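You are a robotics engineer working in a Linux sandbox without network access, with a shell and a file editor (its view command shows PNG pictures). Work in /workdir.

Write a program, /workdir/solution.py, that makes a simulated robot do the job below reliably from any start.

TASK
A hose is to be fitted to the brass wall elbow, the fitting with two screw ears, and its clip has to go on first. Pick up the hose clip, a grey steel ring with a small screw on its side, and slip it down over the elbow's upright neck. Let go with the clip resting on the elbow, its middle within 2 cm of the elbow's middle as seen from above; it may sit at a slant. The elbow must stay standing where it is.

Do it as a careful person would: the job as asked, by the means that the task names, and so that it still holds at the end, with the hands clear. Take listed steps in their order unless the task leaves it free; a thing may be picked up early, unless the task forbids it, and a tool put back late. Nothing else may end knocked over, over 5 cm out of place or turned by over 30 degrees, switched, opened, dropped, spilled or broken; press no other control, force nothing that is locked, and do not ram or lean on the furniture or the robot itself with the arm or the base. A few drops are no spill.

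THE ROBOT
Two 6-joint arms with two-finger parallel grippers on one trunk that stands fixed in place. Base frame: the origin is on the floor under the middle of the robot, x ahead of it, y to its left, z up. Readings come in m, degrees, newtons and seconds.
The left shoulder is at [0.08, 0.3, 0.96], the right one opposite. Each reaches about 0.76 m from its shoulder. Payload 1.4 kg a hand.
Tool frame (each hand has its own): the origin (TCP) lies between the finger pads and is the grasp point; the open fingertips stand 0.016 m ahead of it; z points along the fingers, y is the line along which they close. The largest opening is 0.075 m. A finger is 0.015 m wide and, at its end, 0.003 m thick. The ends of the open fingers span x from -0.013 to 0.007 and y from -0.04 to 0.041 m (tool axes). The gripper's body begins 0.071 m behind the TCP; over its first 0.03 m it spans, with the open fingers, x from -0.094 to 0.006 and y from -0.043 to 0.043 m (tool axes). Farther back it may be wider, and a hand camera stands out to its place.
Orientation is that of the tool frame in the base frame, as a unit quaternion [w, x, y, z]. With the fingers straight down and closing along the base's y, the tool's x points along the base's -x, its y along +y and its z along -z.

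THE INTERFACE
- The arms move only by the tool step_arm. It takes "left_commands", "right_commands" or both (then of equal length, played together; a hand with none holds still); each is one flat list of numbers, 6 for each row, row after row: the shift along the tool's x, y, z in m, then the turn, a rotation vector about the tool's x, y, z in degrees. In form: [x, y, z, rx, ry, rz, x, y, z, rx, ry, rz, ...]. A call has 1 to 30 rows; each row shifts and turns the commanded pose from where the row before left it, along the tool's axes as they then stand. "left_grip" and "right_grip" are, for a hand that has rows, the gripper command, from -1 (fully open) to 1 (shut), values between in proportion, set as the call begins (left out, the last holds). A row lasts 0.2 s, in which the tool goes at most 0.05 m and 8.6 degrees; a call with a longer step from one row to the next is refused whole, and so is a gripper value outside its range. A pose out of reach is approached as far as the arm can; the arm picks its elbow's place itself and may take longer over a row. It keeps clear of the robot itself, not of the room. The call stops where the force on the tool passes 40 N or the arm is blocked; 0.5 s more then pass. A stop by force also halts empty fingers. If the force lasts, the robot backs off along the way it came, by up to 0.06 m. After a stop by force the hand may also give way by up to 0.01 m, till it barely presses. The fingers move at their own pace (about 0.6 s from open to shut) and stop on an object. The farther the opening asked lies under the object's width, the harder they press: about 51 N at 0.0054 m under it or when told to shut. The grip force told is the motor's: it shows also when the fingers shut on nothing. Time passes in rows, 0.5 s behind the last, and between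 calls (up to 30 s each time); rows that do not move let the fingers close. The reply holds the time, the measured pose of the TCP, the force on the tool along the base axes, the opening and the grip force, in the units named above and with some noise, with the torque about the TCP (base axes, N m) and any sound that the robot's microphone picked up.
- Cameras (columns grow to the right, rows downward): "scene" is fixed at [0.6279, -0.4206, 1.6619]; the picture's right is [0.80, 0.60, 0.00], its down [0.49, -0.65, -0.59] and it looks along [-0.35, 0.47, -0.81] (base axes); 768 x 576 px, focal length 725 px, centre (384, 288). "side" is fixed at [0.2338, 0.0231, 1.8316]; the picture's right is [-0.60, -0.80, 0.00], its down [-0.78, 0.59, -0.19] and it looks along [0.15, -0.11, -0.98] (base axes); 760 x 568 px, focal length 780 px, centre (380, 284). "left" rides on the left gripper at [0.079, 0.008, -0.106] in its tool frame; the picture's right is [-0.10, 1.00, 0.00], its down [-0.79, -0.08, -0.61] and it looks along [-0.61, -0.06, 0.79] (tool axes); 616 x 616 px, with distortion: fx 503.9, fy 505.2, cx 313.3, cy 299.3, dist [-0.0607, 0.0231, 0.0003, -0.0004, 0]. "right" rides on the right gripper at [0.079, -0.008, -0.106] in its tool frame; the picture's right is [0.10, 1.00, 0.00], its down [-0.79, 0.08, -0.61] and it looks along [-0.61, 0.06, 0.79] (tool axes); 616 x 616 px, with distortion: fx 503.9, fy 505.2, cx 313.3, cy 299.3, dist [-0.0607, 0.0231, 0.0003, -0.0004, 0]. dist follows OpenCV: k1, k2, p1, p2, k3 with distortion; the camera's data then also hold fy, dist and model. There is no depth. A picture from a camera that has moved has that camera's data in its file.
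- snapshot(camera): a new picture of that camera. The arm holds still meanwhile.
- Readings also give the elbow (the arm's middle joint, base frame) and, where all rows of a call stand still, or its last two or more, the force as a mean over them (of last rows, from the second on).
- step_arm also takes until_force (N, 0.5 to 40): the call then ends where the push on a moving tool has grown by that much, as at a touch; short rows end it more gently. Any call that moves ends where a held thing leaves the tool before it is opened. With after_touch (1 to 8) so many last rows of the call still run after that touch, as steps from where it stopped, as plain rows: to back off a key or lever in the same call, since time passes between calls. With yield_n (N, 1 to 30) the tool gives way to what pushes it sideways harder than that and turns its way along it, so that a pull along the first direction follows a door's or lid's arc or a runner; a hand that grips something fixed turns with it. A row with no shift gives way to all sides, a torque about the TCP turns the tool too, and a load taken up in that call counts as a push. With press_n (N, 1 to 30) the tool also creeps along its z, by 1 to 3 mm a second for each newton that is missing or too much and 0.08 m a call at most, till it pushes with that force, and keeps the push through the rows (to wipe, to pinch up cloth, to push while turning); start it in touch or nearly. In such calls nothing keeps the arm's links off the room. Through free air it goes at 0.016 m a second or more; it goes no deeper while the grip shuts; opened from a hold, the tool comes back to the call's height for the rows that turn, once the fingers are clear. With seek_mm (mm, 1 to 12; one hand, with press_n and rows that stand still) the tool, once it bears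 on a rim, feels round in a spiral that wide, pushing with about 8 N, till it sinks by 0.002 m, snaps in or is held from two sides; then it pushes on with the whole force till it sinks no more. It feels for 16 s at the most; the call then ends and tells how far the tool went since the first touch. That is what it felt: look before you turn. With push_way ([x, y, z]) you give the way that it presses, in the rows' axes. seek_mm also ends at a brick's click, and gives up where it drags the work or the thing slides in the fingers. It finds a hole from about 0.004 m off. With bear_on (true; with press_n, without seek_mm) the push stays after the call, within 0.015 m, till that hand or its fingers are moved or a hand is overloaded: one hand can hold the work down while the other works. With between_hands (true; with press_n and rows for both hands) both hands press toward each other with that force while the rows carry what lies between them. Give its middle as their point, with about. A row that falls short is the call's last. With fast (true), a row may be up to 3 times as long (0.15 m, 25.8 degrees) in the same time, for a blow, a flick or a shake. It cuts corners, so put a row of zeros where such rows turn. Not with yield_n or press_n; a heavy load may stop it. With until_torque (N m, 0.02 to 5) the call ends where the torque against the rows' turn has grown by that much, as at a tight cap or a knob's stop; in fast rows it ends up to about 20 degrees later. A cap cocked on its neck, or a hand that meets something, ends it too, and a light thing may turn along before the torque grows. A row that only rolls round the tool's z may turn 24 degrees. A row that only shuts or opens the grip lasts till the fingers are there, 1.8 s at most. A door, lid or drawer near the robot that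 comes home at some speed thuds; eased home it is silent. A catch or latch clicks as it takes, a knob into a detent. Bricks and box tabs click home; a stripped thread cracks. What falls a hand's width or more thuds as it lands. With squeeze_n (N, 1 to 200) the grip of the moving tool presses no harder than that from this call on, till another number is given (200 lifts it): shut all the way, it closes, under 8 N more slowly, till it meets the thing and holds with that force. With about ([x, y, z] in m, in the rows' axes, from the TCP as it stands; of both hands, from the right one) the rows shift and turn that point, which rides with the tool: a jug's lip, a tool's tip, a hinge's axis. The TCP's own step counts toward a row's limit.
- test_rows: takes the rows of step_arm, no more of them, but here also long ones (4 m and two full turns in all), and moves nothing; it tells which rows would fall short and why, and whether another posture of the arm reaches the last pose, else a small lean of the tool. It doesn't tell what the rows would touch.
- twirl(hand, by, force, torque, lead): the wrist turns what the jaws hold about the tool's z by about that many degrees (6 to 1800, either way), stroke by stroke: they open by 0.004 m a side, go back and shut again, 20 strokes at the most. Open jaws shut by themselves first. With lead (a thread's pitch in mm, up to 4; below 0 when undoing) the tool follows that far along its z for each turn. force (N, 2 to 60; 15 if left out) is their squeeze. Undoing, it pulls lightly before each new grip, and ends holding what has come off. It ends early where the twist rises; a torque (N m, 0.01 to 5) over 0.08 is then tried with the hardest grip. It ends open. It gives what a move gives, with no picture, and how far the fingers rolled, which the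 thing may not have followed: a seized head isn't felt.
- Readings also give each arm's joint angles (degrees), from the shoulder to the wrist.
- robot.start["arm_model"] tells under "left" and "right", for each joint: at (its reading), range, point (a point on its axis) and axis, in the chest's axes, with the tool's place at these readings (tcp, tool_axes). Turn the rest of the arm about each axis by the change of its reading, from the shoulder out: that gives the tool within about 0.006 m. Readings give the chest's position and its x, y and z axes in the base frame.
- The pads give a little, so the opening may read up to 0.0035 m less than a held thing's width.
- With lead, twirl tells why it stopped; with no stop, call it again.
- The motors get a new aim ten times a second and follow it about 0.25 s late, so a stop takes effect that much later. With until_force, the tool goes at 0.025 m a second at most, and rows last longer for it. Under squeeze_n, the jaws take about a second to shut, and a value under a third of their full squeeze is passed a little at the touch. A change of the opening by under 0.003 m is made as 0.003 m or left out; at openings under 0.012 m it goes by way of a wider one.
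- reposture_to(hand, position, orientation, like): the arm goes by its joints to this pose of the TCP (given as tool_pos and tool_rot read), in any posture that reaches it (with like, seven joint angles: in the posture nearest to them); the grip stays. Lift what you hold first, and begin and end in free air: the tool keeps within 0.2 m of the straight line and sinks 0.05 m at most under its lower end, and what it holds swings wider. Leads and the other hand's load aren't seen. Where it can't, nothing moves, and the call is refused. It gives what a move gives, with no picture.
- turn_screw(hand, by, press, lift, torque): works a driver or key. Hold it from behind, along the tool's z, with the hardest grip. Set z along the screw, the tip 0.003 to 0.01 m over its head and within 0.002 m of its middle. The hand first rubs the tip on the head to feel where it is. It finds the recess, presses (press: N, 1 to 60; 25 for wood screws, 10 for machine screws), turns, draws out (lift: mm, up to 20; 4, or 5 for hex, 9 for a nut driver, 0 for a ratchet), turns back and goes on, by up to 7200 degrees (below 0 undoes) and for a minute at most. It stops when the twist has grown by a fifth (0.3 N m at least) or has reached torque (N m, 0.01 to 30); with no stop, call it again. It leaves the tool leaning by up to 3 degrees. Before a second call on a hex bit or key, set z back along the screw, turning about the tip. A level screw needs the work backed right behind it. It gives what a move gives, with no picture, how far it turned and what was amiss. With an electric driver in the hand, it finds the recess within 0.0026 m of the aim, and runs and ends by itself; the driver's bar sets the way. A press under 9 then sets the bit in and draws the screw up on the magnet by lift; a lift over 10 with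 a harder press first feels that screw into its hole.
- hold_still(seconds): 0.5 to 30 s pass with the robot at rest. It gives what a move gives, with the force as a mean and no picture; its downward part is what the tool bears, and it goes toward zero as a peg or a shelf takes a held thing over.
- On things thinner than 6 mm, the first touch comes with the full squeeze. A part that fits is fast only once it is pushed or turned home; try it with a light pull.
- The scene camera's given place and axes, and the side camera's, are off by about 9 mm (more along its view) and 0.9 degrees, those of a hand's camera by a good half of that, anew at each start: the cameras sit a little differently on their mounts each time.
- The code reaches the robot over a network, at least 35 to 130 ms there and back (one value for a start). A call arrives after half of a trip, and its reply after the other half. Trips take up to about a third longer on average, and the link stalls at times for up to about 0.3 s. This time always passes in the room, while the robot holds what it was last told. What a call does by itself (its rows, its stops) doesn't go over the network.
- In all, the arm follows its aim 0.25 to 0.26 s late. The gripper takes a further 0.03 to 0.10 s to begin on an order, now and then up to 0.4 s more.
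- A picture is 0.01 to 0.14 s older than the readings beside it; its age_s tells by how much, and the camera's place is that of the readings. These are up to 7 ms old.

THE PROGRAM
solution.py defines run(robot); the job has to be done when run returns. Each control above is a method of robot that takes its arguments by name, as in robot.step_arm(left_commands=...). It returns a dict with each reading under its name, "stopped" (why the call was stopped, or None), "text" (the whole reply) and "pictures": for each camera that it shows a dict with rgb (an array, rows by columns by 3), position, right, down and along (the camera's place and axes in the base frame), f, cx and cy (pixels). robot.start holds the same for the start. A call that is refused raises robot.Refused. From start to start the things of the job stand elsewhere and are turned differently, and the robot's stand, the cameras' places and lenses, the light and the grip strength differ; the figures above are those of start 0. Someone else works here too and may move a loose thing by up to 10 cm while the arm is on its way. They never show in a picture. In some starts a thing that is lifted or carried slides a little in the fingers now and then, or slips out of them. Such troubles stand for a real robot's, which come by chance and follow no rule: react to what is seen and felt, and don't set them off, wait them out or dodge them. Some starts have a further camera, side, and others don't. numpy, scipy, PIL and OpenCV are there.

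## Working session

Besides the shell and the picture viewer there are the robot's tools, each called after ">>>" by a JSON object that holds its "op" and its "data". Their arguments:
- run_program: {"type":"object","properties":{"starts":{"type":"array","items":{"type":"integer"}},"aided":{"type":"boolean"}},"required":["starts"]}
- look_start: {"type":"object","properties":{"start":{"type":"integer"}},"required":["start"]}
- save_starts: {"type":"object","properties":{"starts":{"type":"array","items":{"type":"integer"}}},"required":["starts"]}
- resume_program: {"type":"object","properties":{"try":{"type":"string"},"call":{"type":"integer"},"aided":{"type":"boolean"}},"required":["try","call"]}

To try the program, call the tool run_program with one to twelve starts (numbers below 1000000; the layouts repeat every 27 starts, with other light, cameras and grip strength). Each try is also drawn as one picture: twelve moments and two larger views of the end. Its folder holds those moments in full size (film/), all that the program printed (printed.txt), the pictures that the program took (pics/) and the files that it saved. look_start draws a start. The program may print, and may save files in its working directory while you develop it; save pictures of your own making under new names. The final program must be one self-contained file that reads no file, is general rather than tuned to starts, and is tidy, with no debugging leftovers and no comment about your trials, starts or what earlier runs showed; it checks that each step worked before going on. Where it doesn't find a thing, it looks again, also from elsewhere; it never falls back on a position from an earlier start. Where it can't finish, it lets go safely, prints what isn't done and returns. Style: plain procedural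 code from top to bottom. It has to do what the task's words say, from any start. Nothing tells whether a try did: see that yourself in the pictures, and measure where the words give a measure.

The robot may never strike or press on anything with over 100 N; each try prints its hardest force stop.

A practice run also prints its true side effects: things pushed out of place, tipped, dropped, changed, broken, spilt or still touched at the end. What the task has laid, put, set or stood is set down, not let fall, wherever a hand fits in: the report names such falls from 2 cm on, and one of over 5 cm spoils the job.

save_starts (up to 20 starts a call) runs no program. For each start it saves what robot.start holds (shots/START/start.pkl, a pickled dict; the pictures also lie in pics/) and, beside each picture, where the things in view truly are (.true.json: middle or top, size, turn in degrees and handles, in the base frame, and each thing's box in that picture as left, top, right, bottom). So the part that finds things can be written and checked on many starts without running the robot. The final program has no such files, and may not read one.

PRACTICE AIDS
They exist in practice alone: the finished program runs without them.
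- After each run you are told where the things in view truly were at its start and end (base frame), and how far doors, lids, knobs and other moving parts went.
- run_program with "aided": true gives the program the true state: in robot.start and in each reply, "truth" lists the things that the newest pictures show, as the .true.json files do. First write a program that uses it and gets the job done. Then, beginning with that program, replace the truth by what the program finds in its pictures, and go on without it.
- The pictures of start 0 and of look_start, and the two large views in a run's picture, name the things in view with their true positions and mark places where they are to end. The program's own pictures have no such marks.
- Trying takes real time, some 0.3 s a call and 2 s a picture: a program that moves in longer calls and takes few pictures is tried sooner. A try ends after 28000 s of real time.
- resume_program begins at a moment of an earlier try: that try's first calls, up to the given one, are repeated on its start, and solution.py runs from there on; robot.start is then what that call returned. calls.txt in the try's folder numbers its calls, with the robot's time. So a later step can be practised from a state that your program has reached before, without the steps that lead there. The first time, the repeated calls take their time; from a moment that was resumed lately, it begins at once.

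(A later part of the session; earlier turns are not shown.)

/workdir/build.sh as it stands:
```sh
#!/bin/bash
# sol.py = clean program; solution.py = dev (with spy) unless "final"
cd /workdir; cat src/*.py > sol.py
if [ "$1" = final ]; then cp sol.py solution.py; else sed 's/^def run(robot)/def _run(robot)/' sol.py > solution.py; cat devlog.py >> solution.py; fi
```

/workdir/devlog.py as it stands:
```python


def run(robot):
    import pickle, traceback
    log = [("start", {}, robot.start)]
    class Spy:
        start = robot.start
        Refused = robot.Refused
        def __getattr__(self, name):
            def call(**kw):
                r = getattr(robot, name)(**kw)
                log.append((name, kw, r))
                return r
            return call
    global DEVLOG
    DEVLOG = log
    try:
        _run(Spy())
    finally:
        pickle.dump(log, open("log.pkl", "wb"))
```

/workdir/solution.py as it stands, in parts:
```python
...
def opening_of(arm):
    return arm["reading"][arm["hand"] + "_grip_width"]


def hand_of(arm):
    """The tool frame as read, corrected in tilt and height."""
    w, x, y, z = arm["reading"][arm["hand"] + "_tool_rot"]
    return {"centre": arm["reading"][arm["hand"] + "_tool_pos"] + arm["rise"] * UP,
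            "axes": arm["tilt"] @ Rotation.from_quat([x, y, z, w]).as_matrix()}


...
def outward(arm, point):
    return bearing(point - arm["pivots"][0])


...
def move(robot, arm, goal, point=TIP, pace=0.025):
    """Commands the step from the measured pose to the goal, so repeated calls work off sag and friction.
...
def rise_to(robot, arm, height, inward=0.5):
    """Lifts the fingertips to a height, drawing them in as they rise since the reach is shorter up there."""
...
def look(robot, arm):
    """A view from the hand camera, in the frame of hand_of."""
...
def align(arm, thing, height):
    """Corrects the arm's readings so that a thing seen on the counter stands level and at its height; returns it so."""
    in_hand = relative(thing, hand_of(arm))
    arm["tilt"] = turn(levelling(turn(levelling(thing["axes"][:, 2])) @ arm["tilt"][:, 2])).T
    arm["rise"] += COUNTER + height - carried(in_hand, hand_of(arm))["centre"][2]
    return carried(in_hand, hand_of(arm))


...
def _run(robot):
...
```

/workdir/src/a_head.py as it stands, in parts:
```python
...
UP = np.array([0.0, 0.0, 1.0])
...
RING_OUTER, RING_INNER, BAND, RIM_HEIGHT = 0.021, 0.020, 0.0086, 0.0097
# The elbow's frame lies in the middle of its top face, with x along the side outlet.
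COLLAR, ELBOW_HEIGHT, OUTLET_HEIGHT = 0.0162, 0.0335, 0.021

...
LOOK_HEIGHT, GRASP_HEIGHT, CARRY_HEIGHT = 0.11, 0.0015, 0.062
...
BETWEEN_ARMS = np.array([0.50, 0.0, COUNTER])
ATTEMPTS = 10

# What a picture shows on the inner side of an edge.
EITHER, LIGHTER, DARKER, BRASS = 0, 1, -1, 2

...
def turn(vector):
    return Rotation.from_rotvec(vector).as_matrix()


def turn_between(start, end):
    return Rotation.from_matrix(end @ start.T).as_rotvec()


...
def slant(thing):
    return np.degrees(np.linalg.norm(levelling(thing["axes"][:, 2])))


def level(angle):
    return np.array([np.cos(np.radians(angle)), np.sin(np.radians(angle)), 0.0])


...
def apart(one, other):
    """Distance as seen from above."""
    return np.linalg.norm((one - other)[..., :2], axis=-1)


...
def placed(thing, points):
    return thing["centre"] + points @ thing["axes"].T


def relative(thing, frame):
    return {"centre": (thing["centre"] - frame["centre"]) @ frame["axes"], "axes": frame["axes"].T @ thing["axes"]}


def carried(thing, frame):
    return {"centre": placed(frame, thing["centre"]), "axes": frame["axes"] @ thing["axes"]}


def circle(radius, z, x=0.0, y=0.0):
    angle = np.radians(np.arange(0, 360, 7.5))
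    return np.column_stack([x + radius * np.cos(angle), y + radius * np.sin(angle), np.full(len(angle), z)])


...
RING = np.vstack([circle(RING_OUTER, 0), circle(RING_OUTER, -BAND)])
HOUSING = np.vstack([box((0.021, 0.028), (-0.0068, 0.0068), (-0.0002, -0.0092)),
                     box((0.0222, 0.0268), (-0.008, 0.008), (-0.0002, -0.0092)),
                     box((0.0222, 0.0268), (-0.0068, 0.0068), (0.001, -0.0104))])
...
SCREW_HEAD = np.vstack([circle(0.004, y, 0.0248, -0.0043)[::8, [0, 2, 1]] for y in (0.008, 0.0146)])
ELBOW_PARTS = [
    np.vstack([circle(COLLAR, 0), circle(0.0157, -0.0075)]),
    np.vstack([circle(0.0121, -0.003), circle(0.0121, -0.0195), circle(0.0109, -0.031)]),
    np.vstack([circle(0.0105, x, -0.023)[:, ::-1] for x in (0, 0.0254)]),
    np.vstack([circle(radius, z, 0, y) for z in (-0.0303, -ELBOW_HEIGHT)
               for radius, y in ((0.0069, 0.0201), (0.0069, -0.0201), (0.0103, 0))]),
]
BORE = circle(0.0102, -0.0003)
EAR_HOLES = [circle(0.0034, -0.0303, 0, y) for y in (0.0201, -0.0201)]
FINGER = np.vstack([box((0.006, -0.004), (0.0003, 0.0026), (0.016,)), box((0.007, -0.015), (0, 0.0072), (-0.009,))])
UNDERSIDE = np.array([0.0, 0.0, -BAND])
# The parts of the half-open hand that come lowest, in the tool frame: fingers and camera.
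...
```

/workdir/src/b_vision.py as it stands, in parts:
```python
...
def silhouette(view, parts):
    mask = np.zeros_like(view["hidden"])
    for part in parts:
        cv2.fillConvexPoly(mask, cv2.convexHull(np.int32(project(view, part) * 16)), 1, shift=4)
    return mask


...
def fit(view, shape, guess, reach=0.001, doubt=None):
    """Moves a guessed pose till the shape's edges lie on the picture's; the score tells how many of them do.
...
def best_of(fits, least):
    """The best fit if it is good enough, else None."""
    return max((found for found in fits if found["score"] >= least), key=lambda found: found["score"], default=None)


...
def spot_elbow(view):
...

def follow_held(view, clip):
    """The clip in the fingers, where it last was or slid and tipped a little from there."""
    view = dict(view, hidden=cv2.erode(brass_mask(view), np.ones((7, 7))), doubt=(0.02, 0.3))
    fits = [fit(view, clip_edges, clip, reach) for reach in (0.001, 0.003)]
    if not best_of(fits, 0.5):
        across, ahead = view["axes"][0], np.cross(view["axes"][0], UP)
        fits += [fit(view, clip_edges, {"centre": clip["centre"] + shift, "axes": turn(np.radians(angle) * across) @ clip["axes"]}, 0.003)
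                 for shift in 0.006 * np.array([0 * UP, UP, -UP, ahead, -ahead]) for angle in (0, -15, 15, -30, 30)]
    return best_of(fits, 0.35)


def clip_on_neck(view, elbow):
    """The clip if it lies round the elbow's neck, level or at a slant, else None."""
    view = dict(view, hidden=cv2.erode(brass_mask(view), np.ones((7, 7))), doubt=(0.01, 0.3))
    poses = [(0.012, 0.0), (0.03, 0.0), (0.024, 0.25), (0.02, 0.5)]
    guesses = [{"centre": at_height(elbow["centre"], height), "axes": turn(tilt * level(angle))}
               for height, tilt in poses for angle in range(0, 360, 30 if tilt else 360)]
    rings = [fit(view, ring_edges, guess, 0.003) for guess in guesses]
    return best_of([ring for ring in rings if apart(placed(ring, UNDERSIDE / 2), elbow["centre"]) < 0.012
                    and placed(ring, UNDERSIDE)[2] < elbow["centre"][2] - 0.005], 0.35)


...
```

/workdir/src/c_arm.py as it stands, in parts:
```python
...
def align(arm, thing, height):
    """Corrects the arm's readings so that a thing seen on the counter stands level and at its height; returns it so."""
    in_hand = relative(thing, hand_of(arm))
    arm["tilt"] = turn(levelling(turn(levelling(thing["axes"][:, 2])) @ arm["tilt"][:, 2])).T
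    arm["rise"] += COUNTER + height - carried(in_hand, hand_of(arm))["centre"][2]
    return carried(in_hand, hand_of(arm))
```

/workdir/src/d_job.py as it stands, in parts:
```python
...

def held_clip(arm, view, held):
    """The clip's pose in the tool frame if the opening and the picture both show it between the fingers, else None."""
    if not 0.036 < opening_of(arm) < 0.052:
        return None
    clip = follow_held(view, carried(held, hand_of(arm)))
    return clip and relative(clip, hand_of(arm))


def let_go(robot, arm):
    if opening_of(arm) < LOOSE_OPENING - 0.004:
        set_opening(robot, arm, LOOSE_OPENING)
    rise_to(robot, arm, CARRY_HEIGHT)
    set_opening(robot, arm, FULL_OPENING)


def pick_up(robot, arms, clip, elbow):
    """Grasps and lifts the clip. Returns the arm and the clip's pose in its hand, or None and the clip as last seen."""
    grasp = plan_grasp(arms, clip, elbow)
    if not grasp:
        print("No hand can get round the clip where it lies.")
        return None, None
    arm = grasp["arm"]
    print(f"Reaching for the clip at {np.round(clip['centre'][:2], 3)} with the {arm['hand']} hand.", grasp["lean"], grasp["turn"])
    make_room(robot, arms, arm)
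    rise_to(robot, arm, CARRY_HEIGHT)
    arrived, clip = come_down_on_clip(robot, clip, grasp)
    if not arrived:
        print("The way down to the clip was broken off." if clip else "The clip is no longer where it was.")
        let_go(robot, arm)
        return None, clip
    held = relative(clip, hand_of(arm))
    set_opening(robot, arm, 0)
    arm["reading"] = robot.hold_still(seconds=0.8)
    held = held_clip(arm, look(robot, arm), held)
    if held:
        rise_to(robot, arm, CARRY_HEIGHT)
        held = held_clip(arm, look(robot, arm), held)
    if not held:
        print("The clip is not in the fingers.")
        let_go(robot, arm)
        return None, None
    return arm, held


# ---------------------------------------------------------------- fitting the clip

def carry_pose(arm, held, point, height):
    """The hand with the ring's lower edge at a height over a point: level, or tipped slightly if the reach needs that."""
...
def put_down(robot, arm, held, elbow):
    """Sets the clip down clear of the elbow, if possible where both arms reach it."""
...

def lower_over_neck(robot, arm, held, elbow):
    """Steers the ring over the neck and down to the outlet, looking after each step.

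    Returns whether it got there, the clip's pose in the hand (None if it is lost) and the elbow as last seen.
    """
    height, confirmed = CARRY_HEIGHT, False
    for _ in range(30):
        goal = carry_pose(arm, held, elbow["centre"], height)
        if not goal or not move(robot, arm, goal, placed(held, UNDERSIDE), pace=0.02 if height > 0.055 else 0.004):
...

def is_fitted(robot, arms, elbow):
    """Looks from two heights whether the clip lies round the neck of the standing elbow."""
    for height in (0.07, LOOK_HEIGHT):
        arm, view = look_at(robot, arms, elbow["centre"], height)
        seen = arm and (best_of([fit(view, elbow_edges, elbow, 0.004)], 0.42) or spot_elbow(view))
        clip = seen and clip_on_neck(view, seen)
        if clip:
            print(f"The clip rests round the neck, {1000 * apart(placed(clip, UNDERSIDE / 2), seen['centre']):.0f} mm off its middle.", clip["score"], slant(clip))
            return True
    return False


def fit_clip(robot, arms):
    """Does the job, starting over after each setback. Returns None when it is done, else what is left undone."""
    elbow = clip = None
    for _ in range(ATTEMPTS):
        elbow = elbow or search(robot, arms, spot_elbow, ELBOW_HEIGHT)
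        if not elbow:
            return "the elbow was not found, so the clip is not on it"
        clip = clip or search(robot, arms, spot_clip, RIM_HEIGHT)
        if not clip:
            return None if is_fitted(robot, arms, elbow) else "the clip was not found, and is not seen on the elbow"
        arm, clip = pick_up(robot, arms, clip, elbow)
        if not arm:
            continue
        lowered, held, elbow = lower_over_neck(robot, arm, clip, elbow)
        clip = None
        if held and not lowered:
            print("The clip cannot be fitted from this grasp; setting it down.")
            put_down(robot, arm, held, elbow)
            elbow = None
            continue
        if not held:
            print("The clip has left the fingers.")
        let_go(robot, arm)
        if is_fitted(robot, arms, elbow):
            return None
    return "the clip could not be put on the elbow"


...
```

```bash
cd /workdir && export OMP_NUM_THREADS=1 && cp -r src src_v1 && python3 - <<'E'
p='src/a_head.py';s=open(p).read()
a=s.index('ELBOW_PARTS = [');b=s.index('FINGER = ')
s=s[:a]+'''ELBOW_PARTS = [
    np.vstack([circle(COLLAR, 0), circle(0.0154, -0.0074)]),
    np.vstack([circle(0.01185, -0.003), circle(0.01185, -0.0191), circle(0.0107, -0.0304)]),
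    np.vstack([circle(0.0103, x, -0.0225)[:, ::-1] for x in (0, 0.0249)]),
    np.vstack([circle(radius, z, 0, y) for z in (-0.0297, -0.0328)
               for radius, y in ((0.0068, 0.0197), (0.0068, -0.0197), (0.0101, 0))]),
]
BORE = circle(0.01, -0.0003)
EAR_HOLES = [circle(0.0033, -0.0297, 0, y) for y in (0.0197, -0.0197)]
'''+s[b:]
s=s.replace("0.0162, 0.0335, 0.021","0.01588, 0.0335, 0.021")
s=s.replace("UNDERSIDE = np.array([0.0, 0.0, -BAND])","UNDERSIDE = np.array([0.0, 0.0, -RIM_HEIGHT])")
s=s.replace("ATTEMPTS = 10\n","ATTEMPTS = 10\n# Where the ring is aimed, ahead of the neck's middle and beside it, each time that it has met the neck's top.\nAIMS = 0.0015 * np.array([[0, 0], [1, 0], [-1, 0], [2, 0], [-2, 0], [0, 1], [0, -1]])\n")
open(p,'w').write(s)

p='src/b_vision.py';s=open(p).read()
a=s.index('def follow_held');b=s.index('def clip_on_neck')
s=s[:a]+'''def follow_held(view, clip):
    """The clip in the fingers, where it last was or slid and tipped a little from there."""
    view = dict(view, doubt=(0.02, 0.3))
    fits = [fit(view, clip_edges, clip, reach) for reach in (0.001, 0.003)]
    if not best_of(fits, 0.38):
        across, ahead = view["axes"][0], np.cross(view["axes"][0], UP)
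        fits += [fit(view, clip_edges, {"centre": clip["centre"] + shift, "axes": turn(np.radians(angle) * across) @ clip["axes"]}, 0.003)
                 for shift in 0.006 * np.array([0 * UP, UP, -UP, ahead, -ahead]) for angle in (0, -15, 15, -30, 30)]
    return best_of(fits, 0.28)


def behind(view, clip):
    """The same view, with all hidden that the near half of a clip covers."""
    wall = [placed(clip, RING[[k, k - 1, k + 48, (k - 1) % 48 + 48]]) for k in range(48)]
    near = [part for part in wall + [placed(clip, HOUSING), placed(clip, SCREW_HEAD)]
            if (part.mean(0) - clip["centre"])[:2] @ (clip["centre"] - view["eye"])[:2] < 0.001]
    return dict(view, hidden=cv2.dilate(silhouette(view, near), np.ones((7, 7))))


'''+s[b:]
s=s.replace("RING[[k, k - 1, k + 48, (k - 1) % 48 + 48]]","RING[[k, (k + 1) % 48, k + 48, (k + 1) % 48 + 48]]")
open(p,'w').write(s)

p='src/d_job.py';s=open(p).read()
a=s.index('def held_clip');b=s.index('def let_go')
s=s[:a]+'''def holds(arm):
    return 0.032 < opening_of(arm) < 0.054


def held_clip(arm, view, held):
    """The clip's pose in the tool frame, brought up to date if the picture shows it."""
    clip = follow_held(view, carried(held, hand_of(arm)))
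    return relative(clip, hand_of(arm)) if clip else held


'''+s[b:]
a=s.index('    held = held_clip(arm, look(robot, arm), held)\n    if held:');b=s.index('# ---------------------------------------------------------------- fitting the clip')
s=s[:a]+'''    if holds(arm):
        held = held_clip(arm, look(robot, arm), held)
        rise_to(robot, arm, CARRY_HEIGHT)
    if not holds(arm):
        print("The clip is not in the fingers.")
        let_go(robot, arm)
        return None, None
    return arm, held_clip(arm, look(robot, arm), held)


'''+s[b:]
a=s.index('def lower_over_neck');b=s.index('def is_fitted')
s=s[:a]+'''def hover_over_neck(robot, arm, held, elbow):
    """Carries the ring to above the neck and levels it there.

    Returns whether it got there with the elbow in sight, the clip's pose in the hand and the elbow as last seen.
    """
    height = CARRY_HEIGHT
    for _ in range(6):
        goal = carry_pose(arm, held, elbow["centre"], height)
        if not goal or not move(robot, arm, goal, placed(held, UNDERSIDE), pace=0.02) or not holds(arm):
            break
        view = look(robot, arm)
        held = held_clip(arm, view, held)
        seen = spot_elbow(behind(view, carried(held, hand_of(arm))))
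        if not seen:
            height += 0.012
            continue
        elbow = align(arm, seen, ELBOW_HEIGHT)
        goal = carry_pose(arm, held, elbow["centre"], 0.052)
        if goal and apart(goal["centre"], hand_of(arm)["centre"]) < 0.015 and np.linalg.norm(turn_between(goal["axes"], hand_of(arm)["axes"])) < 0.04:
            return True, held, elbow
        height = 0.056
    return False, held, elbow


def see_both(robot, arm, held, elbow):
    """Brings the clip's pose in the hand and the elbow's up to date from one picture."""
    view = look(robot, arm)
    held = held_clip(arm, view, held)
    view = behind(view, carried(held, hand_of(arm)))
    seen = best_of([fit(view, elbow_edges, elbow, reach, (0.005, 0.02)) for reach in (0.001, 0.003)], 0.25)
    return held, seen and align(arm, seen, ELBOW_HEIGHT)


def shift_by(robot, arm, shift):
    hand = hand_of(arm)
    return move(robot, arm, dict(hand, centre=hand["centre"] + shift), pace=0.004)


def lower_over_neck(robot, arm, held, elbow):
    """Steers the ring over the neck and down onto the outlet, looking after each step.

    Returns whether it got there, the clip's pose in the hand and the elbow as last seen.
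    """
    ahead, first_slant = level(outward(arm, elbow["centre"])), slant(carried(held, hand_of(arm)))
    misses, pushed = 0, 0.0
    for _ in range(80):
        clip = carried(held, hand_of(arm))
        aim = elbow["centre"] + AIMS[misses] @ [ahead, np.cross(UP, ahead)]
        error = aim - placed(clip, UNDERSIDE)
        gap, off = -error[2], np.linalg.norm(error[:2])
        print(f"  gap {1000 * gap:.1f} off {1000 * error @ ahead:.1f} {1000 * error @ np.cross(UP, ahead):.1f} slant {slant(clip):.1f} pushed {1000 * pushed:.1f} score {elbow.get('score')}")
        if gap < -0.003:
            if gap < OUTLET_HEIGHT - ELBOW_HEIGHT + 0.001 or (gap < -0.008 and pushed > 0.004):
                return True, held, elbow
            if pushed > 0.02:
                break
            sink = min(0.005, gap + ELBOW_HEIGHT - OUTLET_HEIGHT + 0.001)
        elif pushed > 0.008 and gap < 0.002:
            misses, sink = misses + 1, -pushed - 0.012
            error, pushed = 0 * error, 0.0
            if misses == len(AIMS):
                break
        elif slant(clip) > first_slant + 8:
            break
        elif gap > 0.006:
            sink = max(0.003, 0.5 * (gap - 0.003))
        elif off < 0.001 or gap < -0.001:
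            sink = 0.004
        else:
            sink = 0.5 * (gap - 0.003)
        if not shift_by(robot, arm, error * [1, 1, 0] - sink * UP) or not holds(arm):
            break
        held, seen = see_both(robot, arm, held, elbow)
        if not seen:
            break
        elbow = seen
        sunk = gap - (placed(carried(held, hand_of(arm)), UNDERSIDE) - elbow["centre"])[2]
        pushed = max(0, pushed + sink - sunk) if gap - sunk < 0.0015 and sunk < 0.002 else 0.0
    return False, held, elbow


'''+s[b:]
a=s.index('        lowered, held, elbow = lower_over_neck');b=s.index('        let_go(robot, arm)\n        if is_fitted')
s=s[:a]+'''        held, clip, lowered = clip, None, False
        for _ in range(3):
            hovering, held, elbow = hover_over_neck(robot, arm, held, elbow)
            if hovering:
                lowered, held, elbow = lower_over_neck(robot, arm, held, elbow)
            if lowered or not hovering or not holds(arm):
                break
            rise_to(robot, arm, 0.05, inward=0)
        if holds(arm) and not lowered:
            print("The clip cannot be fitted from this grasp; setting it down.")
            put_down(robot, arm, held, elbow)
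            elbow = None
            continue
        if not holds(arm):
            print("The clip has left the fingers.")
'''+s[b:]
open(p,'w').write(s)
E
cat > wig.py <<'E'


_see_both = see_both
WIG = []
def see_both(robot, arm, held, elbow):
    held, seen = _see_both(robot, arm, held, elbow)
    if seen and not WIG and (placed(carried(held, hand_of(arm)), UNDERSIDE) - seen["centre"])[2] < -0.004:
        WIG.append(1)
        ahead = level(outward(arm, seen["centre"])); side = np.cross(UP, ahead)
        for d in (ahead, -ahead, side, -side):
            for k in range(5):
                e = seen["centre"] - placed(carried(held, hand_of(arm)), UNDERSIDE)
                across = np.cross(UP, d)
                shift_by(robot, arm, d * (0.002 + max(0, e @ d)) + across * (e @ across) + UP * 0.5 * (e[2] - 0.007))
                held, s = _see_both(robot, arm, held, seen)
                if not s: return held, s
                seen = s
                e = seen["centre"] - placed(carried(held, hand_of(arm)), UNDERSIDE)
                print("  wig", np.round(1000 * np.array([e @ ahead, e @ side, e[2]]), 1), np.round(1000 * seen["centre"][:2], 1), round(seen["score"], 2))
    return held, seen
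E
./build.sh && cat wig.py >> solution.py && python3 -c "import solution"
```

```text
(no output)
```

>>> {"op": "run_program", "data": {"starts": [0,1,2], "aided": true}}

```text
start 0: the program crashed; ended at 75 s after 65 calls; force stops 0; side effects: hose clip is still touched; picture: runs/010_start0/film.png
truly, at the start (base frame, m): hose clip middle [0.489, -0.164, 0.906], turned -37.0 degrees; round brass wall elbow middle [0.446, 0.045, 0.917], turned 90.0 degrees; left door of the right cupboard middle [0.429, -0.201, 0.505], turned to 0.0 degrees (shut 0.0, open 108.0); right door of the left cupboard middle [0.429, 0.201, 0.505], turned to 0.0 degrees (shut 0.0, open 108.0); copper coupling middle [0.725, -0.144, 0.909], turned -90.0 degrees; copper coupling middle [0.701, -0.088, 0.909], turned -67.0 degrees
truly, at the end (base frame, m): hose clip middle [0.441, 0.042, 0.934], turned -29.0 degrees; round brass wall elbow middle [0.446, 0.045, 0.917], turned 90.0 degrees; copper coupling middle [0.689, -0.053, 0.909], turned -113.0 degrees; copper coupling middle [0.71, -0.03, 0.909], turned -109.0 degrees; copper slip coupling middle [0.718, -0.003, 0.909], turned -110.0 degrees; copper coupling middle [0.707, -0.059, 0.909], turned -111.0 degrees; copper coupling middle [0.701, -0.088, 0.909], turned -67.0 degrees; copper coupling middle [0.735, 0.021, 0.909], turned -176.0 degrees; copper coupling middle [0.725, -0.066, 0.909], turned -112.0 degrees; copper slip coupling middle [0.738, -0.024, 0.909], turned 164.0 degrees; copper coupling middle [0.735, -0.043, 0.909], turned 167.0 degrees; copper coupling middle [0.724, -0.097, 0.909], turned -90.0 degrees; copper coupling middle [0.757, 0.035, 0.909], turned -52.0 degrees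; copper coupling middle [0.757, -0.006, 0.909], turned -49.0 degrees; copper coupling middle [0.741, -0.072, 0.909], turned -114.0 degrees; copper coupling middle [0.723, -0.12, 0.909], turned 178.0 degrees
truly, parts that move: left door of the right cupboard turns from 0 (shut) to 108 (open) degrees: 0 at the start, 0 to 0 on the way, 0 at the end; right door of the left cupboard turns from 0 (shut) to 108 (open) degrees: 0 at the start, 0 to 0 on the way, 0 at the end; scale power key slides from 0 (shut) to 2 (open) mm: -0 at the start, -0 to -0 on the way, -0 at the end; tare key slides from 0 (shut) to 2 (open) mm: -0 at the start, -0 to -0 on the way, -0 at the end
Reaching for the clip at [ 0.495 -0.154] with the right hand. 25 162
  fingertips 85.7 mm over the counter, 6.8 mm off the way
  fingertips 56.2 mm over the counter, 2.8 mm off the way
The clip is no longer where it was.
Reaching for the clip at [ 0.468 -0.231] with the right hand. 25 162
  fingertips 80.9 mm over the counter, 6.2 mm off the way
  fingertips 54.1 mm over the counter, 2.8 mm off the way
  fingertips 32.8 mm over the counter, 3.7 mm off the way
  fingertips 23.6 mm over the counter, 3.5 mm off the way
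  fingertips 10.2 mm over the counter, 1.2 mm off the way
  fingertips 6.6 mm over the counter, 1.4 mm off the way
  fingertips 2.6 mm over the counter, 1.6 mm off the way
  gap 38.9 off 8.9 -2.8 slant 0.9 pushed 0.0 score None
  gap 36.5 off 1.3 -1.1 slant 2.5 pushed 0.0 score None
  gap 11.4 off 1.3 0.3 slant 1.4 pushed 0.0 score None
  gap 10.7 off -0.4 0.4 slant 1.7 pushed 0.0 score None
  gap 2.8 off -0.5 0.3 slant 1.0 pushed 0.0 score None
  gap -3.4 off 0.9 0.4 slant 2.5 pushed 0.0 score None
Traceback (most recent call last):
  File "solution.py", line 883, in run
    _run(Spy())
    ~~~~^^^^^^^
  File "solution.py", line 862, in _run
    undone = fit_clip(robot, arms)
  File "solution.py", line 841, in fit_clip
    lowered, held, elbow = lower_over_neck(robot, arm, held, elbow)
                           ~~~~~~~~~~~~~~~^^^^^^^^^^^^^^^^^^^^^^^^^
  File "solution.py", line 803, in lower_over_neck
    held, seen = see_both(robot, arm, held, elbow)
                 ~~~~~~~~^^^^^^^^^^^^^^^^^^^^^^^^^
  File "solution.py", line 904, in see_both
    print("  wig", np.round(1000 * np.array([e @ ahead, e @ side, e[2]]), 1), np.round(1000 * seen["centre"][:2], 1), round(seen["score"], 2))
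                                                                                                                            ~~~~^^^^^^^^^
KeyError: 'score'

start 1: the program crashed; ended at 55 s after 53 calls; force stops 0; side effects: hose clip is still touched; picture: runs/010_start1/film.png
truly, at the start (base frame, m): hose clip middle [0.551, 0.003, 0.906], turned -51.0 degrees; round brass wall elbow middle [0.501, 0.218, 0.917], turned -44.0 degrees; left door of the right cupboard middle [0.429, -0.201, 0.505], turned to 0.0 degrees (shut 0.0, open 108.0); right door of the left cupboard middle [0.429, 0.201, 0.505], turned to 0.0 degrees (shut 0.0, open 108.0); copper coupling middle [0.725, -0.144, 0.909], turned -90.0 degrees; tee bin middle [0.735, 0.425, 0.926], turned -90.0 degrees; copper coupling middle [0.701, -0.088, 0.909], turned -67.0 degrees
truly, at the end (base frame, m): hose clip middle [0.503, 0.216, 0.927], turned -8.0 degrees; round brass wall elbow middle [0.501, 0.218, 0.917], turned -44.0 degrees; copper coupling middle [0.735, 0.021, 0.909], turned -176.0 degrees; copper slip coupling middle [0.718, -0.003, 0.909], turned -110.0 degrees; short copper elbow middle [0.812, 0.232, 0.909], turned 16.0 degrees; tee bin middle [0.735, 0.425, 0.926], turned -90.0 degrees; copper coupling middle [0.757, 0.035, 0.909], turned -52.0 degrees; copper coupling middle [0.71, -0.03, 0.909], turned -109.0 degrees; copper coupling middle [0.779, 0.046, 0.909], turned -153.0 degrees; copper coupling middle [0.689, -0.053, 0.909], turned -113.0 degrees; short copper elbow middle [0.832, 0.17, 0.909], turned 61.0 degrees; copper slip coupling middle [0.738, -0.024, 0.909], turned 164.0 degrees; copper coupling middle [0.757, -0.006, 0.909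], turned -49.0 degrees; short copper elbow middle [0.842, 0.203, 0.909], turned 16.0 degrees; short copper elbow middle [0.842, 0.258, 0.909], turned -82.0 degrees; copper coupling middle [0.77, 0.006, 0.909], turned -48.0 degrees
truly, parts that move: left door of the right cupboard turns from 0 (shut) to 108 (open) degrees: 0 at the start, 0 to 0 on the way, 0 at the end; right door of the left cupboard turns from 0 (shut) to 108 (open) degrees: 0 at the start, 0 to 0 on the way, 0 at the end
Reaching for the clip at [0.557 0.011] with the left hand. 34 90
  fingertips 85.1 mm over the counter, 6.3 mm off the way
  fingertips 48.6 mm over the counter, 13.3 mm off the way
  fingertips 36.5 mm over the counter, 3.0 mm off the way
  fingertips 19.0 mm over the counter, 3.6 mm off the way
  fingertips 10.7 mm over the counter, 0.7 mm off the way
  fingertips 11.1 mm over the counter, 2.3 mm off the way
  fingertips 2.0 mm over the counter, 2.8 mm off the way
  gap 21.2 off 5.3 -1.5 slant 0.6 pushed 0.0 score None
  gap 21.3 off 0.9 -1.8 slant 1.1 pushed 0.0 score None
  gap 15.2 off -1.3 -2.1 slant 1.2 pushed 0.0 score None
  gap 7.4 off 0.1 -0.8 slant 0.8 pushed 0.0 score None
  gap 5.3 off -0.8 0.7 slant 0.9 pushed 0.0 score None
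  gap 2.9 off 0.0 0.9 slant 0.9 pushed 0.0 score None
  gap -1.4 off 1.4 0.8 slant 1.0 pushed 0.0 score None
  gap -3.7 off -0.8 0.7 slant 3.0 pushed 0.0 score None
Traceback (most recent call last):
  File "solution.py", line 883, in run
    _run(Spy())
    ~~~~^^^^^^^
  File "solution.py", line 862, in _run
    undone = fit_clip(robot, arms)
  File "solution.py", line 841, in fit_clip
    lowered, held, elbow = lower_over_neck(robot, arm, held, elbow)
                           ~~~~~~~~~~~~~~~^^^^^^^^^^^^^^^^^^^^^^^^^
  File "solution.py", line 803, in lower_over_neck
    held, seen = see_both(robot, arm, held, elbow)
                 ~~~~~~~~^^^^^^^^^^^^^^^^^^^^^^^^^
  File "solution.py", line 904, in see_both
    print("  wig", np.round(1000 * np.array([e @ ahead, e @ side, e[2]]), 1), np.round(1000 * seen["centre"][:2], 1), round(seen["score"], 2))
                                                                                                                            ~~~~^^^^^^^^^
KeyError: 'score'

start 2: the program crashed; ended at 59 s after 57 calls; force stops 0; side effects: hose clip is still touched; picture: runs/010_start2/film.png
truly, at the start (base frame, m): hose clip middle [0.538, 0.034, 0.906], turned 168.0 degrees; round brass wall elbow middle [0.556, 0.17, 0.917], turned 163.0 degrees; right door of the left cupboard middle [0.429, 0.251, 0.505], turned to 0.0 degrees (shut 0.0, open 108.0); left door of the right cupboard middle [0.429, -0.151, 0.505], turned to 0.0 degrees (shut 0.0, open 108.0); scale power key middle [0.735, -0.38, 0.947], slid to -0.0 (shut 0.0, open 0.002)
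truly, at the end (base frame, m): hose clip middle [0.554, 0.168, 0.93], turned -121.0 degrees; round brass wall elbow middle [0.557, 0.17, 0.917], turned 163.0 degrees; copper slip coupling middle [0.718, 0.047, 0.909], turned -110.0 degrees; copper coupling middle [0.735, 0.071, 0.909], turned -176.0 degrees; copper coupling middle [0.71, 0.02, 0.909], turned -109.0 degrees; copper coupling middle [0.689, -0.003, 0.909], turned -113.0 degrees; copper coupling middle [0.757, 0.085, 0.909], turned -52.0 degrees; copper slip coupling middle [0.738, 0.026, 0.909], turned 164.0 degrees; copper coupling middle [0.707, -0.009, 0.909], turned -111.0 degrees; copper coupling middle [0.779, 0.096, 0.909], turned -153.0 degrees; copper coupling middle [0.757, 0.044, 0.909], turned -49.0 degrees; copper coupling middle [0.735, 0.007, 0.909], turned 167.0 degrees; copper coupling middle [0.77, 0.056, 0.909], turned -48.0 degrees; copper coupling middle [0.725, -0.016, 0.909], turned -112.0 degrees; copper coupling middle [0.786, 0.074, 0.909], turned -63.0 degrees; copper coupling middle [0.701, -0.038, 0.909], turned -67.0 degrees
truly, parts that move: right door of the left cupboard turns from 0 (shut) to 108 (open) degrees: 0 at the start, 0 to 0 on the way, 0 at the end; left door of the right cupboard turns from 0 (shut) to 108 (open) degrees: 0 at the start, 0 to 0 on the way, 0 at the end; scale power key slides from 0 (shut) to 2 (open) mm: -0 at the start, -0 to -0 on the way, -0 at the end
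Reaching for the clip at [0.534 0.025] with the left hand. 28 -90
  fingertips 72.5 mm over the counter, 10.6 mm off the way
  fingertips 59.3 mm over the counter, 11.5 mm off the way
The way down to the clip was broken off.
Reaching for the clip at [0.472 0.025] with the left hand. 22 212
  fingertips 83.8 mm over the counter, 10.1 mm off the way
  fingertips 67.2 mm over the counter, 5.6 mm off the way
  fingertips 40.8 mm over the counter, 6.1 mm off the way
  fingertips 30.8 mm over the counter, 2.8 mm off the way
  fingertips 22.8 mm over the counter, 2.1 mm off the way
  fingertips 12.7 mm over the counter, 1.5 mm off the way
  fingertips 4.5 mm over the counter, 0.5 mm off the way
  fingertips 3.2 mm over the counter, 1.5 mm off the way
  gap 46.6 off 11.2 1.7 slant 1.7 pushed 0.0 score None
  gap 24.9 off 1.7 1.5 slant 2.2 pushed 0.0 score None
  gap 14.6 off -1.4 0.5 slant 2.0 pushed 0.0 score None
  gap -3.9 off 2.5 -0.3 slant 1.2 pushed 0.0 score None
  gap -3.8 off -1.1 -0.4 slant 1.3 pushed 5.1 score None
Traceback (most recent call last):
  File "solution.py", line 883, in run
    _run(Spy())
    ~~~~^^^^^^^
  File "solution.py", line 862, in _run
    undone = fit_clip(robot, arms)
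  File "solution.py", line 841, in fit_clip
    lowered, held, elbow = lower_over_neck(robot, arm, held, elbow)
                           ~~~~~~~~~~~~~~~^^^^^^^^^^^^^^^^^^^^^^^^^
  File "solution.py", line 803, in lower_over_neck
    held, seen = see_both(robot, arm, held, elbow)
                 ~~~~~~~~^^^^^^^^^^^^^^^^^^^^^^^^^
  File "solution.py", line 904, in see_both
    print("  wig", np.round(1000 * np.array([e @ ahead, e @ side, e[2]]), 1), np.round(1000 * seen["centre"][:2], 1), round(seen["score"], 2))
                                                                                                                            ~~~~^^^^^^^^^
KeyError: 'score'
```

```bash
cd /workdir && export OMP_NUM_THREADS=1 && python3 - <<'E'
s=open('devlog.py').read()
s=s.replace('''    try:
        _run(Spy())
    finally:
''','''    import builtins
    lines = []
    globals()["print"] = lambda *a: lines.append(f"[{len(log) - 1}] " + " ".join(map(str, a)))
    try:
        _run(Spy())
    finally:
        open("trace.txt", "w").write("\\n".join(lines) + "\\n")
        builtins.print(" | ".join(l[:60] for l in lines if "]   " not in l)[-500:])
''')
open('devlog.py','w').write(s)
p='src/c_arm.py';s=open(p).read()
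s=s.replace('''    return carried(in_hand, hand_of(arm))
''','''    return dict(thing, **carried(in_hand, hand_of(arm)))
''')
open(p,'w').write(s)
E
./build.sh && cat wig.py >> solution.py && python3 -c "import solution"; python3 - <<'E'
import pickle,numpy as np
np.set_printoptions(precision=2,suppress=True,linewidth=200)
L=pickle.load(open('/workdir/runs/010_start2/log.pkl','rb'));p=None
for i,(n,kw,r) in enumerate(L):
    if n=='step_arm' and 'left_commands' in kw and i>40:
        c=np.reshape(kw['left_commands'],(-1,6));j=np.array(r['left_joint angles'])
        print(i,len(c),c.sum(0)*[1e3,1e3,1e3,1,1,1],np.array(r['left_tool_pos'])*1e3,j,None if p is None else j-p);p=j
E
```

```text
41 6 [  6.88  -0.68 -65.65   0.     0.     0.  ] [446.2  42.  964.1] [33.9 37.1  0.  58.7 65.4 89.8 -2.3] None
42 2 [  2.49  -0.17 -18.33   0.     0.     0.  ] [439.9  47.5 981.3] [33.8 35.2  0.  57.8 68.1 89.7 -2.3] [-0.1 -1.9  0.  -0.9  2.7 -0.1  0. ]
44 8 [-35.65 153.03  11.34  -7.09  -4.19 -19.4 ] [543.  167.6 998.9] [15.3 43.6  0.  40.6 70.9 89.6 -0.5] [-18.5   8.4   0.  -17.2   2.8  -0.1   1.8]
46 7 [-0.94  1.96 24.46  0.    0.    0.  ] [550.9 167.3 979. ] [15.  44.8  0.  43.2 67.4 89.6 -0.5] [-0.3  1.2  0.   2.6 -3.5  0.   0. ]
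48 3 [ 3.    1.53 10.66  0.    0.    0.  ] [555.  167.2 968.3] [14.9 45.   0.  45.4 64.9 89.6 -0.5] [-0.1  0.2  0.   2.2 -2.5  0.   0. ]
50 2 [3.67 0.54 4.67 0.   0.   0.  ] [552.5 168.5 950. ] [14.9 44.9  0.  49.4 62.4 89.6 -0.5] [ 0.  -0.1  0.   4.  -2.5  0.   0. ]
52 2 [-0.37 -0.31  5.6   0.    0.    0.  ] [555.  167.7 950.2] [14.9 45.   0.  49.4 61.7 89.6 -0.5] [ 0.   0.1  0.   0.  -0.7  0.   0. ]
54 2 [ 3.06 -0.35  4.11  0.    0.    0.  ] [554.3 167.3 942.8] [14.9 45.   0.  51.1 60.5 89.6 -0.5] [ 0.   0.   0.   1.7 -1.2  0.   0. ]
56 1 [-2.82 -0.31 -1.47  0.    0.    0.  ] [555.5 166.9 945.7] [14.9 45.   0.  50.4 60.7 89.6 -0.5] [ 0.   0.   0.  -0.7  0.2  0.   0. ]
```

>>> {"op": "run_program", "data": {"starts": [0,1,2,3,4,5], "aided": true}}

```text
start 0: the program ran to its end; ended at 130 s after 140 calls; force stops 0; side effects: none; picture: runs/011_start0/film.png
truly, at the start (base frame, m): hose clip middle [0.489, -0.164, 0.906], turned -37.0 degrees; round brass wall elbow middle [0.446, 0.045, 0.917], turned 90.0 degrees; left door of the right cupboard middle [0.429, -0.201, 0.505], turned to 0.0 degrees (shut 0.0, open 108.0); right door of the left cupboard middle [0.429, 0.201, 0.505], turned to 0.0 degrees (shut 0.0, open 108.0); copper coupling middle [0.725, -0.144, 0.909], turned -90.0 degrees; copper coupling middle [0.701, -0.088, 0.909], turned -67.0 degrees
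truly, at the end (base frame, m): hose clip middle [0.451, 0.014, 0.917], turned -37.0 degrees; round brass wall elbow middle [0.456, 0.019, 0.917], turned 97.0 degrees
truly, parts that move: left door of the right cupboard turns from 0 (shut) to 108 (open) degrees: 0 at the start, 0 to 0 on the way, 0 at the end; right door of the left cupboard turns from 0 (shut) to 108 (open) degrees: 0 at the start, 0 to 0 on the way, 0 at the end
[11] Reaching for the clip at [ 0.495 -0.154] with the right | [139] The clip rests round the neck, 3 mm off its middle. 0. | [140] Done.

start 1: the program ran to its end; ended at 111 s after 120 calls; force stops 0; side effects: none; picture: runs/011_start1/film.png
truly, at the start (base frame, m): hose clip middle [0.551, 0.003, 0.906], turned -51.0 degrees; round brass wall elbow middle [0.501, 0.218, 0.917], turned -44.0 degrees; left door of the right cupboard middle [0.429, -0.201, 0.505], turned to 0.0 degrees (shut 0.0, open 108.0); right door of the left cupboard middle [0.429, 0.201, 0.505], turned to 0.0 degrees (shut 0.0, open 108.0); copper coupling middle [0.725, -0.144, 0.909], turned -90.0 degrees; tee bin middle [0.735, 0.425, 0.926], turned -90.0 degrees; copper coupling middle [0.701, -0.088, 0.909], turned -67.0 degrees
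truly, at the end (base frame, m): hose clip middle [0.501, 0.221, 0.918], turned -111.0 degrees; round brass wall elbow middle [0.503, 0.217, 0.917], turned -43.0 degrees
truly, parts that move: left door of the right cupboard turns from 0 (shut) to 108 (open) degrees: 0 at the start, 0 to 0 on the way, 0 at the end; right door of the left cupboard turns from 0 (shut) to 108 (open) degrees: 0 at the start, 0 to 0 on the way, 0 at the end
[10] Reaching for the clip at [0.557 0.011] with the left ha | [14] The way down to the clip was broken off. | [17] Reaching for the clip at [0.533 0.07 ] with the left ha | [19] The way down to the clip was broken off. | [20] Reaching for the clip at [0.532 0.078] with the left ha | [119] The clip rests round the neck, 7 mm off its middle. 0. | [120] Done.

start 2: the program ran to its end; ended at 84 s after 101 calls; force stops 0; side effects: none; picture: runs/011_start2/film.png
truly, at the start (base frame, m): hose clip middle [0.538, 0.034, 0.906], turned 168.0 degrees; round brass wall elbow middle [0.556, 0.17, 0.917], turned 163.0 degrees; right door of the left cupboard middle [0.429, 0.251, 0.505], turned to 0.0 degrees (shut 0.0, open 108.0); left door of the right cupboard middle [0.429, -0.151, 0.505], turned to 0.0 degrees (shut 0.0, open 108.0); scale power key middle [0.735, -0.38, 0.947], slid to -0.0 (shut 0.0, open 0.002)
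truly, at the end (base frame, m): hose clip middle [0.562, 0.168, 0.92], turned 167.0 degrees; round brass wall elbow middle [0.561, 0.167, 0.917], turned 166.0 degrees; short copper tube middle [0.516, -0.645, 0.912], turned -92.0 degrees; short copper tube middle [0.488, -0.68, 0.912], turned -88.0 degrees; tube tray middle [0.53, -0.66, 0.911], turned -90.0 degrees
truly, parts that move: right door of the left cupboard turns from 0 (shut) to 108 (open) degrees: 0 at the start, 0 to 0 on the way, 0 at the end; left door of the right cupboard turns from 0 (shut) to 108 (open) degrees: 0 at the start, 0 to 0 on the way, 0 at the end; scale power key slides from 0 (shut) to 2 (open) mm: -0 at the start, -0 to -0 on the way, -0 at the end
[11] Reaching for the clip at [0.534 0.024] with the left ha | [100] The clip rests round the neck, 2 mm off its middle. 0. | [101] Done.

start 3: the program ran to its end; ended at 93 s after 98 calls; force stops 0; side effects: none; picture: runs/011_start3/film.png
truly, at the start (base frame, m): hose clip middle [0.472, 0.122, 0.906], turned -79.0 degrees; round brass wall elbow middle [0.617, 0.194, 0.917], turned -7.0 degrees; right door of the left cupboard middle [0.429, 0.251, 0.505], turned to 0.0 degrees (shut 0.0, open 108.0); left door of the right cupboard middle [0.429, -0.151, 0.505], turned to 0.0 degrees (shut 0.0, open 108.0); tube tray middle [0.53, -0.66, 0.911], turned -90.0 degrees; scale power key middle [0.735, -0.38, 0.947], slid to -0.0 (shut 0.0, open 0.002)
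truly, at the end (base frame, m): hose clip middle [0.618, 0.188, 0.919], turned -97.0 degrees; round brass wall elbow middle [0.62, 0.185, 0.917], turned -8.0 degrees; short copper tube middle [0.516, -0.645, 0.912], turned -92.0 degrees; short copper tube middle [0.488, -0.68, 0.912], turned -88.0 degrees; tube tray middle [0.53, -0.66, 0.911], turned -90.0 degrees; long copper tube middle [0.544, -0.666, 0.912], turned -89.0 degrees
truly, parts that move: right door of the left cupboard turns from 0 (shut) to 108 (open) degrees: 0 at the start, 0 to 0 on the way, 0 at the end; left door of the right cupboard turns from 0 (shut) to 108 (open) degrees: 0 at the start, 0 to 0 on the way, 0 at the end; scale power key slides from 0 (shut) to 2 (open) mm: -0 at the start, -0 to -0 on the way, -0 at the end
[10] Reaching for the clip at [0.481 0.118] with the left ha | [97] The clip rests round the neck, 2 mm off its middle. 0.6 | [98] Done.

start 4: the program ran to its end; ended at 65 s after 42 calls; force stops 0; side effects: none; picture: runs/011_start4/film.png
truly, at the start (base frame, m): hose clip middle [0.589, -0.034, 0.906], turned 151.0 degrees; round brass wall elbow middle [0.488, 0.18, 0.917], turned -40.0 degrees; left door of the right cupboard middle [0.479, -0.201, 0.505], turned to 0.0 degrees (shut 0.0, open 108.0); right door of the left cupboard middle [0.479, 0.201, 0.505], turned to 0.0 degrees (shut 0.0, open 108.0); tee bin middle [0.785, 0.425, 0.926], turned -90.0 degrees; copper coupling middle [0.775, -0.144, 0.909], turned -90.0 degrees; copper coupling middle [0.751, -0.088, 0.909], turned -67.0 degrees; copper coupling middle [0.773, -0.12, 0.909], turned 178.0 degrees; copper coupling middle [0.739, -0.053, 0.909], turned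 -113.0 degrees; copper coupling middle [0.81, -0.194, 0.909], turned -93.0 degrees; copper coupling middle [0.774, -0.097, 0.909], turned -90.0 degrees; copper coupling middle [0.797, -0.147, 0.909], turned -71.0 degrees; copper coupling middle [0.757, -0.059, 0.909], turned -111.0 degrees; copper slip coupling middle [0.819, -0.167, 0.909], turned -163.0 degrees; copper coupling middle [0.775, -0.066, 0.909], turned -112.0 degrees; copper coupling middle [0.816, -0.144, 0.909], turned -73.0 degrees
truly, at the end (base frame, m): hose clip middle [0.589, -0.034, 0.906], turned 151.0 degrees; round brass wall elbow middle [0.488, 0.18, 0.917], turned -40.0 degrees
truly, parts that move: left door of the right cupboard turns from 0 (shut) to 108 (open) degrees: 0 at the start, 0 to 0 on the way, 0 at the end; right door of the left cupboard turns from 0 (shut) to 108 (open) degrees: 0 at the start, 0 to 0 on the way, 0 at the end; tare key slides from 0 (shut) to 2 (open) mm: -0 at the start, -0 to -0 on the way, -0 at the end; sample key slides from 0 (shut) to 2 (open) mm: -0 at the start, -0 to -0 on the way, -0 at the end
[42] Not done: the elbow was not found, so the clip is not o

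start 5: the program ran to its end; ended at 96 s after 108 calls; force stops 0; side effects: none; picture: runs/011_start5/film.png
truly, at the start (base frame, m): hose clip middle [0.653, -0.308, 0.906], turned -169.0 degrees; round brass wall elbow middle [0.591, -0.084, 0.917], turned -114.0 degrees; left door of the right cupboard middle [0.479, -0.201, 0.505], turned to 0.0 degrees (shut 0.0, open 108.0); right door of the left cupboard middle [0.479, 0.201, 0.505], turned to 0.0 degrees (shut 0.0, open 108.0); tee bin middle [0.785, 0.425, 0.926], turned -90.0 degrees; copper coupling middle [0.775, -0.144, 0.909], turned -90.0 degrees; scale power key middle [0.785, -0.43, 0.947], slid to -0.0 (shut 0.0, open 0.002); copper coupling middle [0.751, -0.088, 0.909], turned -67.0 degrees; copper coupling middle [0.773, -0.12, 0.909], turned 178.0 degrees; copper coupling middle [0.739, -0.053, 0.909], turned -113.0 degrees; copper coupling middle [0.81, -0.194, 0.909], turned -93.0 degrees; copper coupling middle [0.774, -0.097, 0.909], turned -90.0 degrees; copper coupling middle [0.797, -0.147, 0.909], turned -71.0 degrees; tare key middle [0.785, -0.475, 0.947], slid to -0.0 (shut 0.0, open 0.002); copper coupling middle [0.757, -0.059, 0.909], turned -111.0 degrees; copper slip coupling middle [0.819, -0.167, 0.909], turned -163.0 degrees
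truly, at the end (base frame, m): hose clip middle [0.594, -0.095, 0.921], turned -156.0 degrees; round brass wall elbow middle [0.593, -0.097, 0.917], turned -113.0 degrees
truly, parts that move: left door of the right cupboard turns from 0 (shut) to 108 (open) degrees: 0 at the start, 0 to 0 on the way, 0 at the end; right door of the left cupboard turns from 0 (shut) to 108 (open) degrees: 0 at the start, 0 to 0 on the way, 0 at the end; scale power key slides from 0 (shut) to 2 (open) mm: -0 at the start, -0 to -0 on the way, -0 at the end; tare key slides from 0 (shut) to 2 (open) mm: -0 at the start, -0 to -0 on the way, -0 at the end; sample key slides from 0 (shut) to 2 (open) mm: -0 at the start, -0 to -0 on the way, -0 at the end
[11] Reaching for the clip at [ 0.661 -0.319] with the right | [17] The way down to the clip was broken off. | [20] Reaching for the clip at [ 0.683 -0.253] with the right | [107] The clip rests round the neck, 2 mm off its middle. 0. | [108] Done.
```

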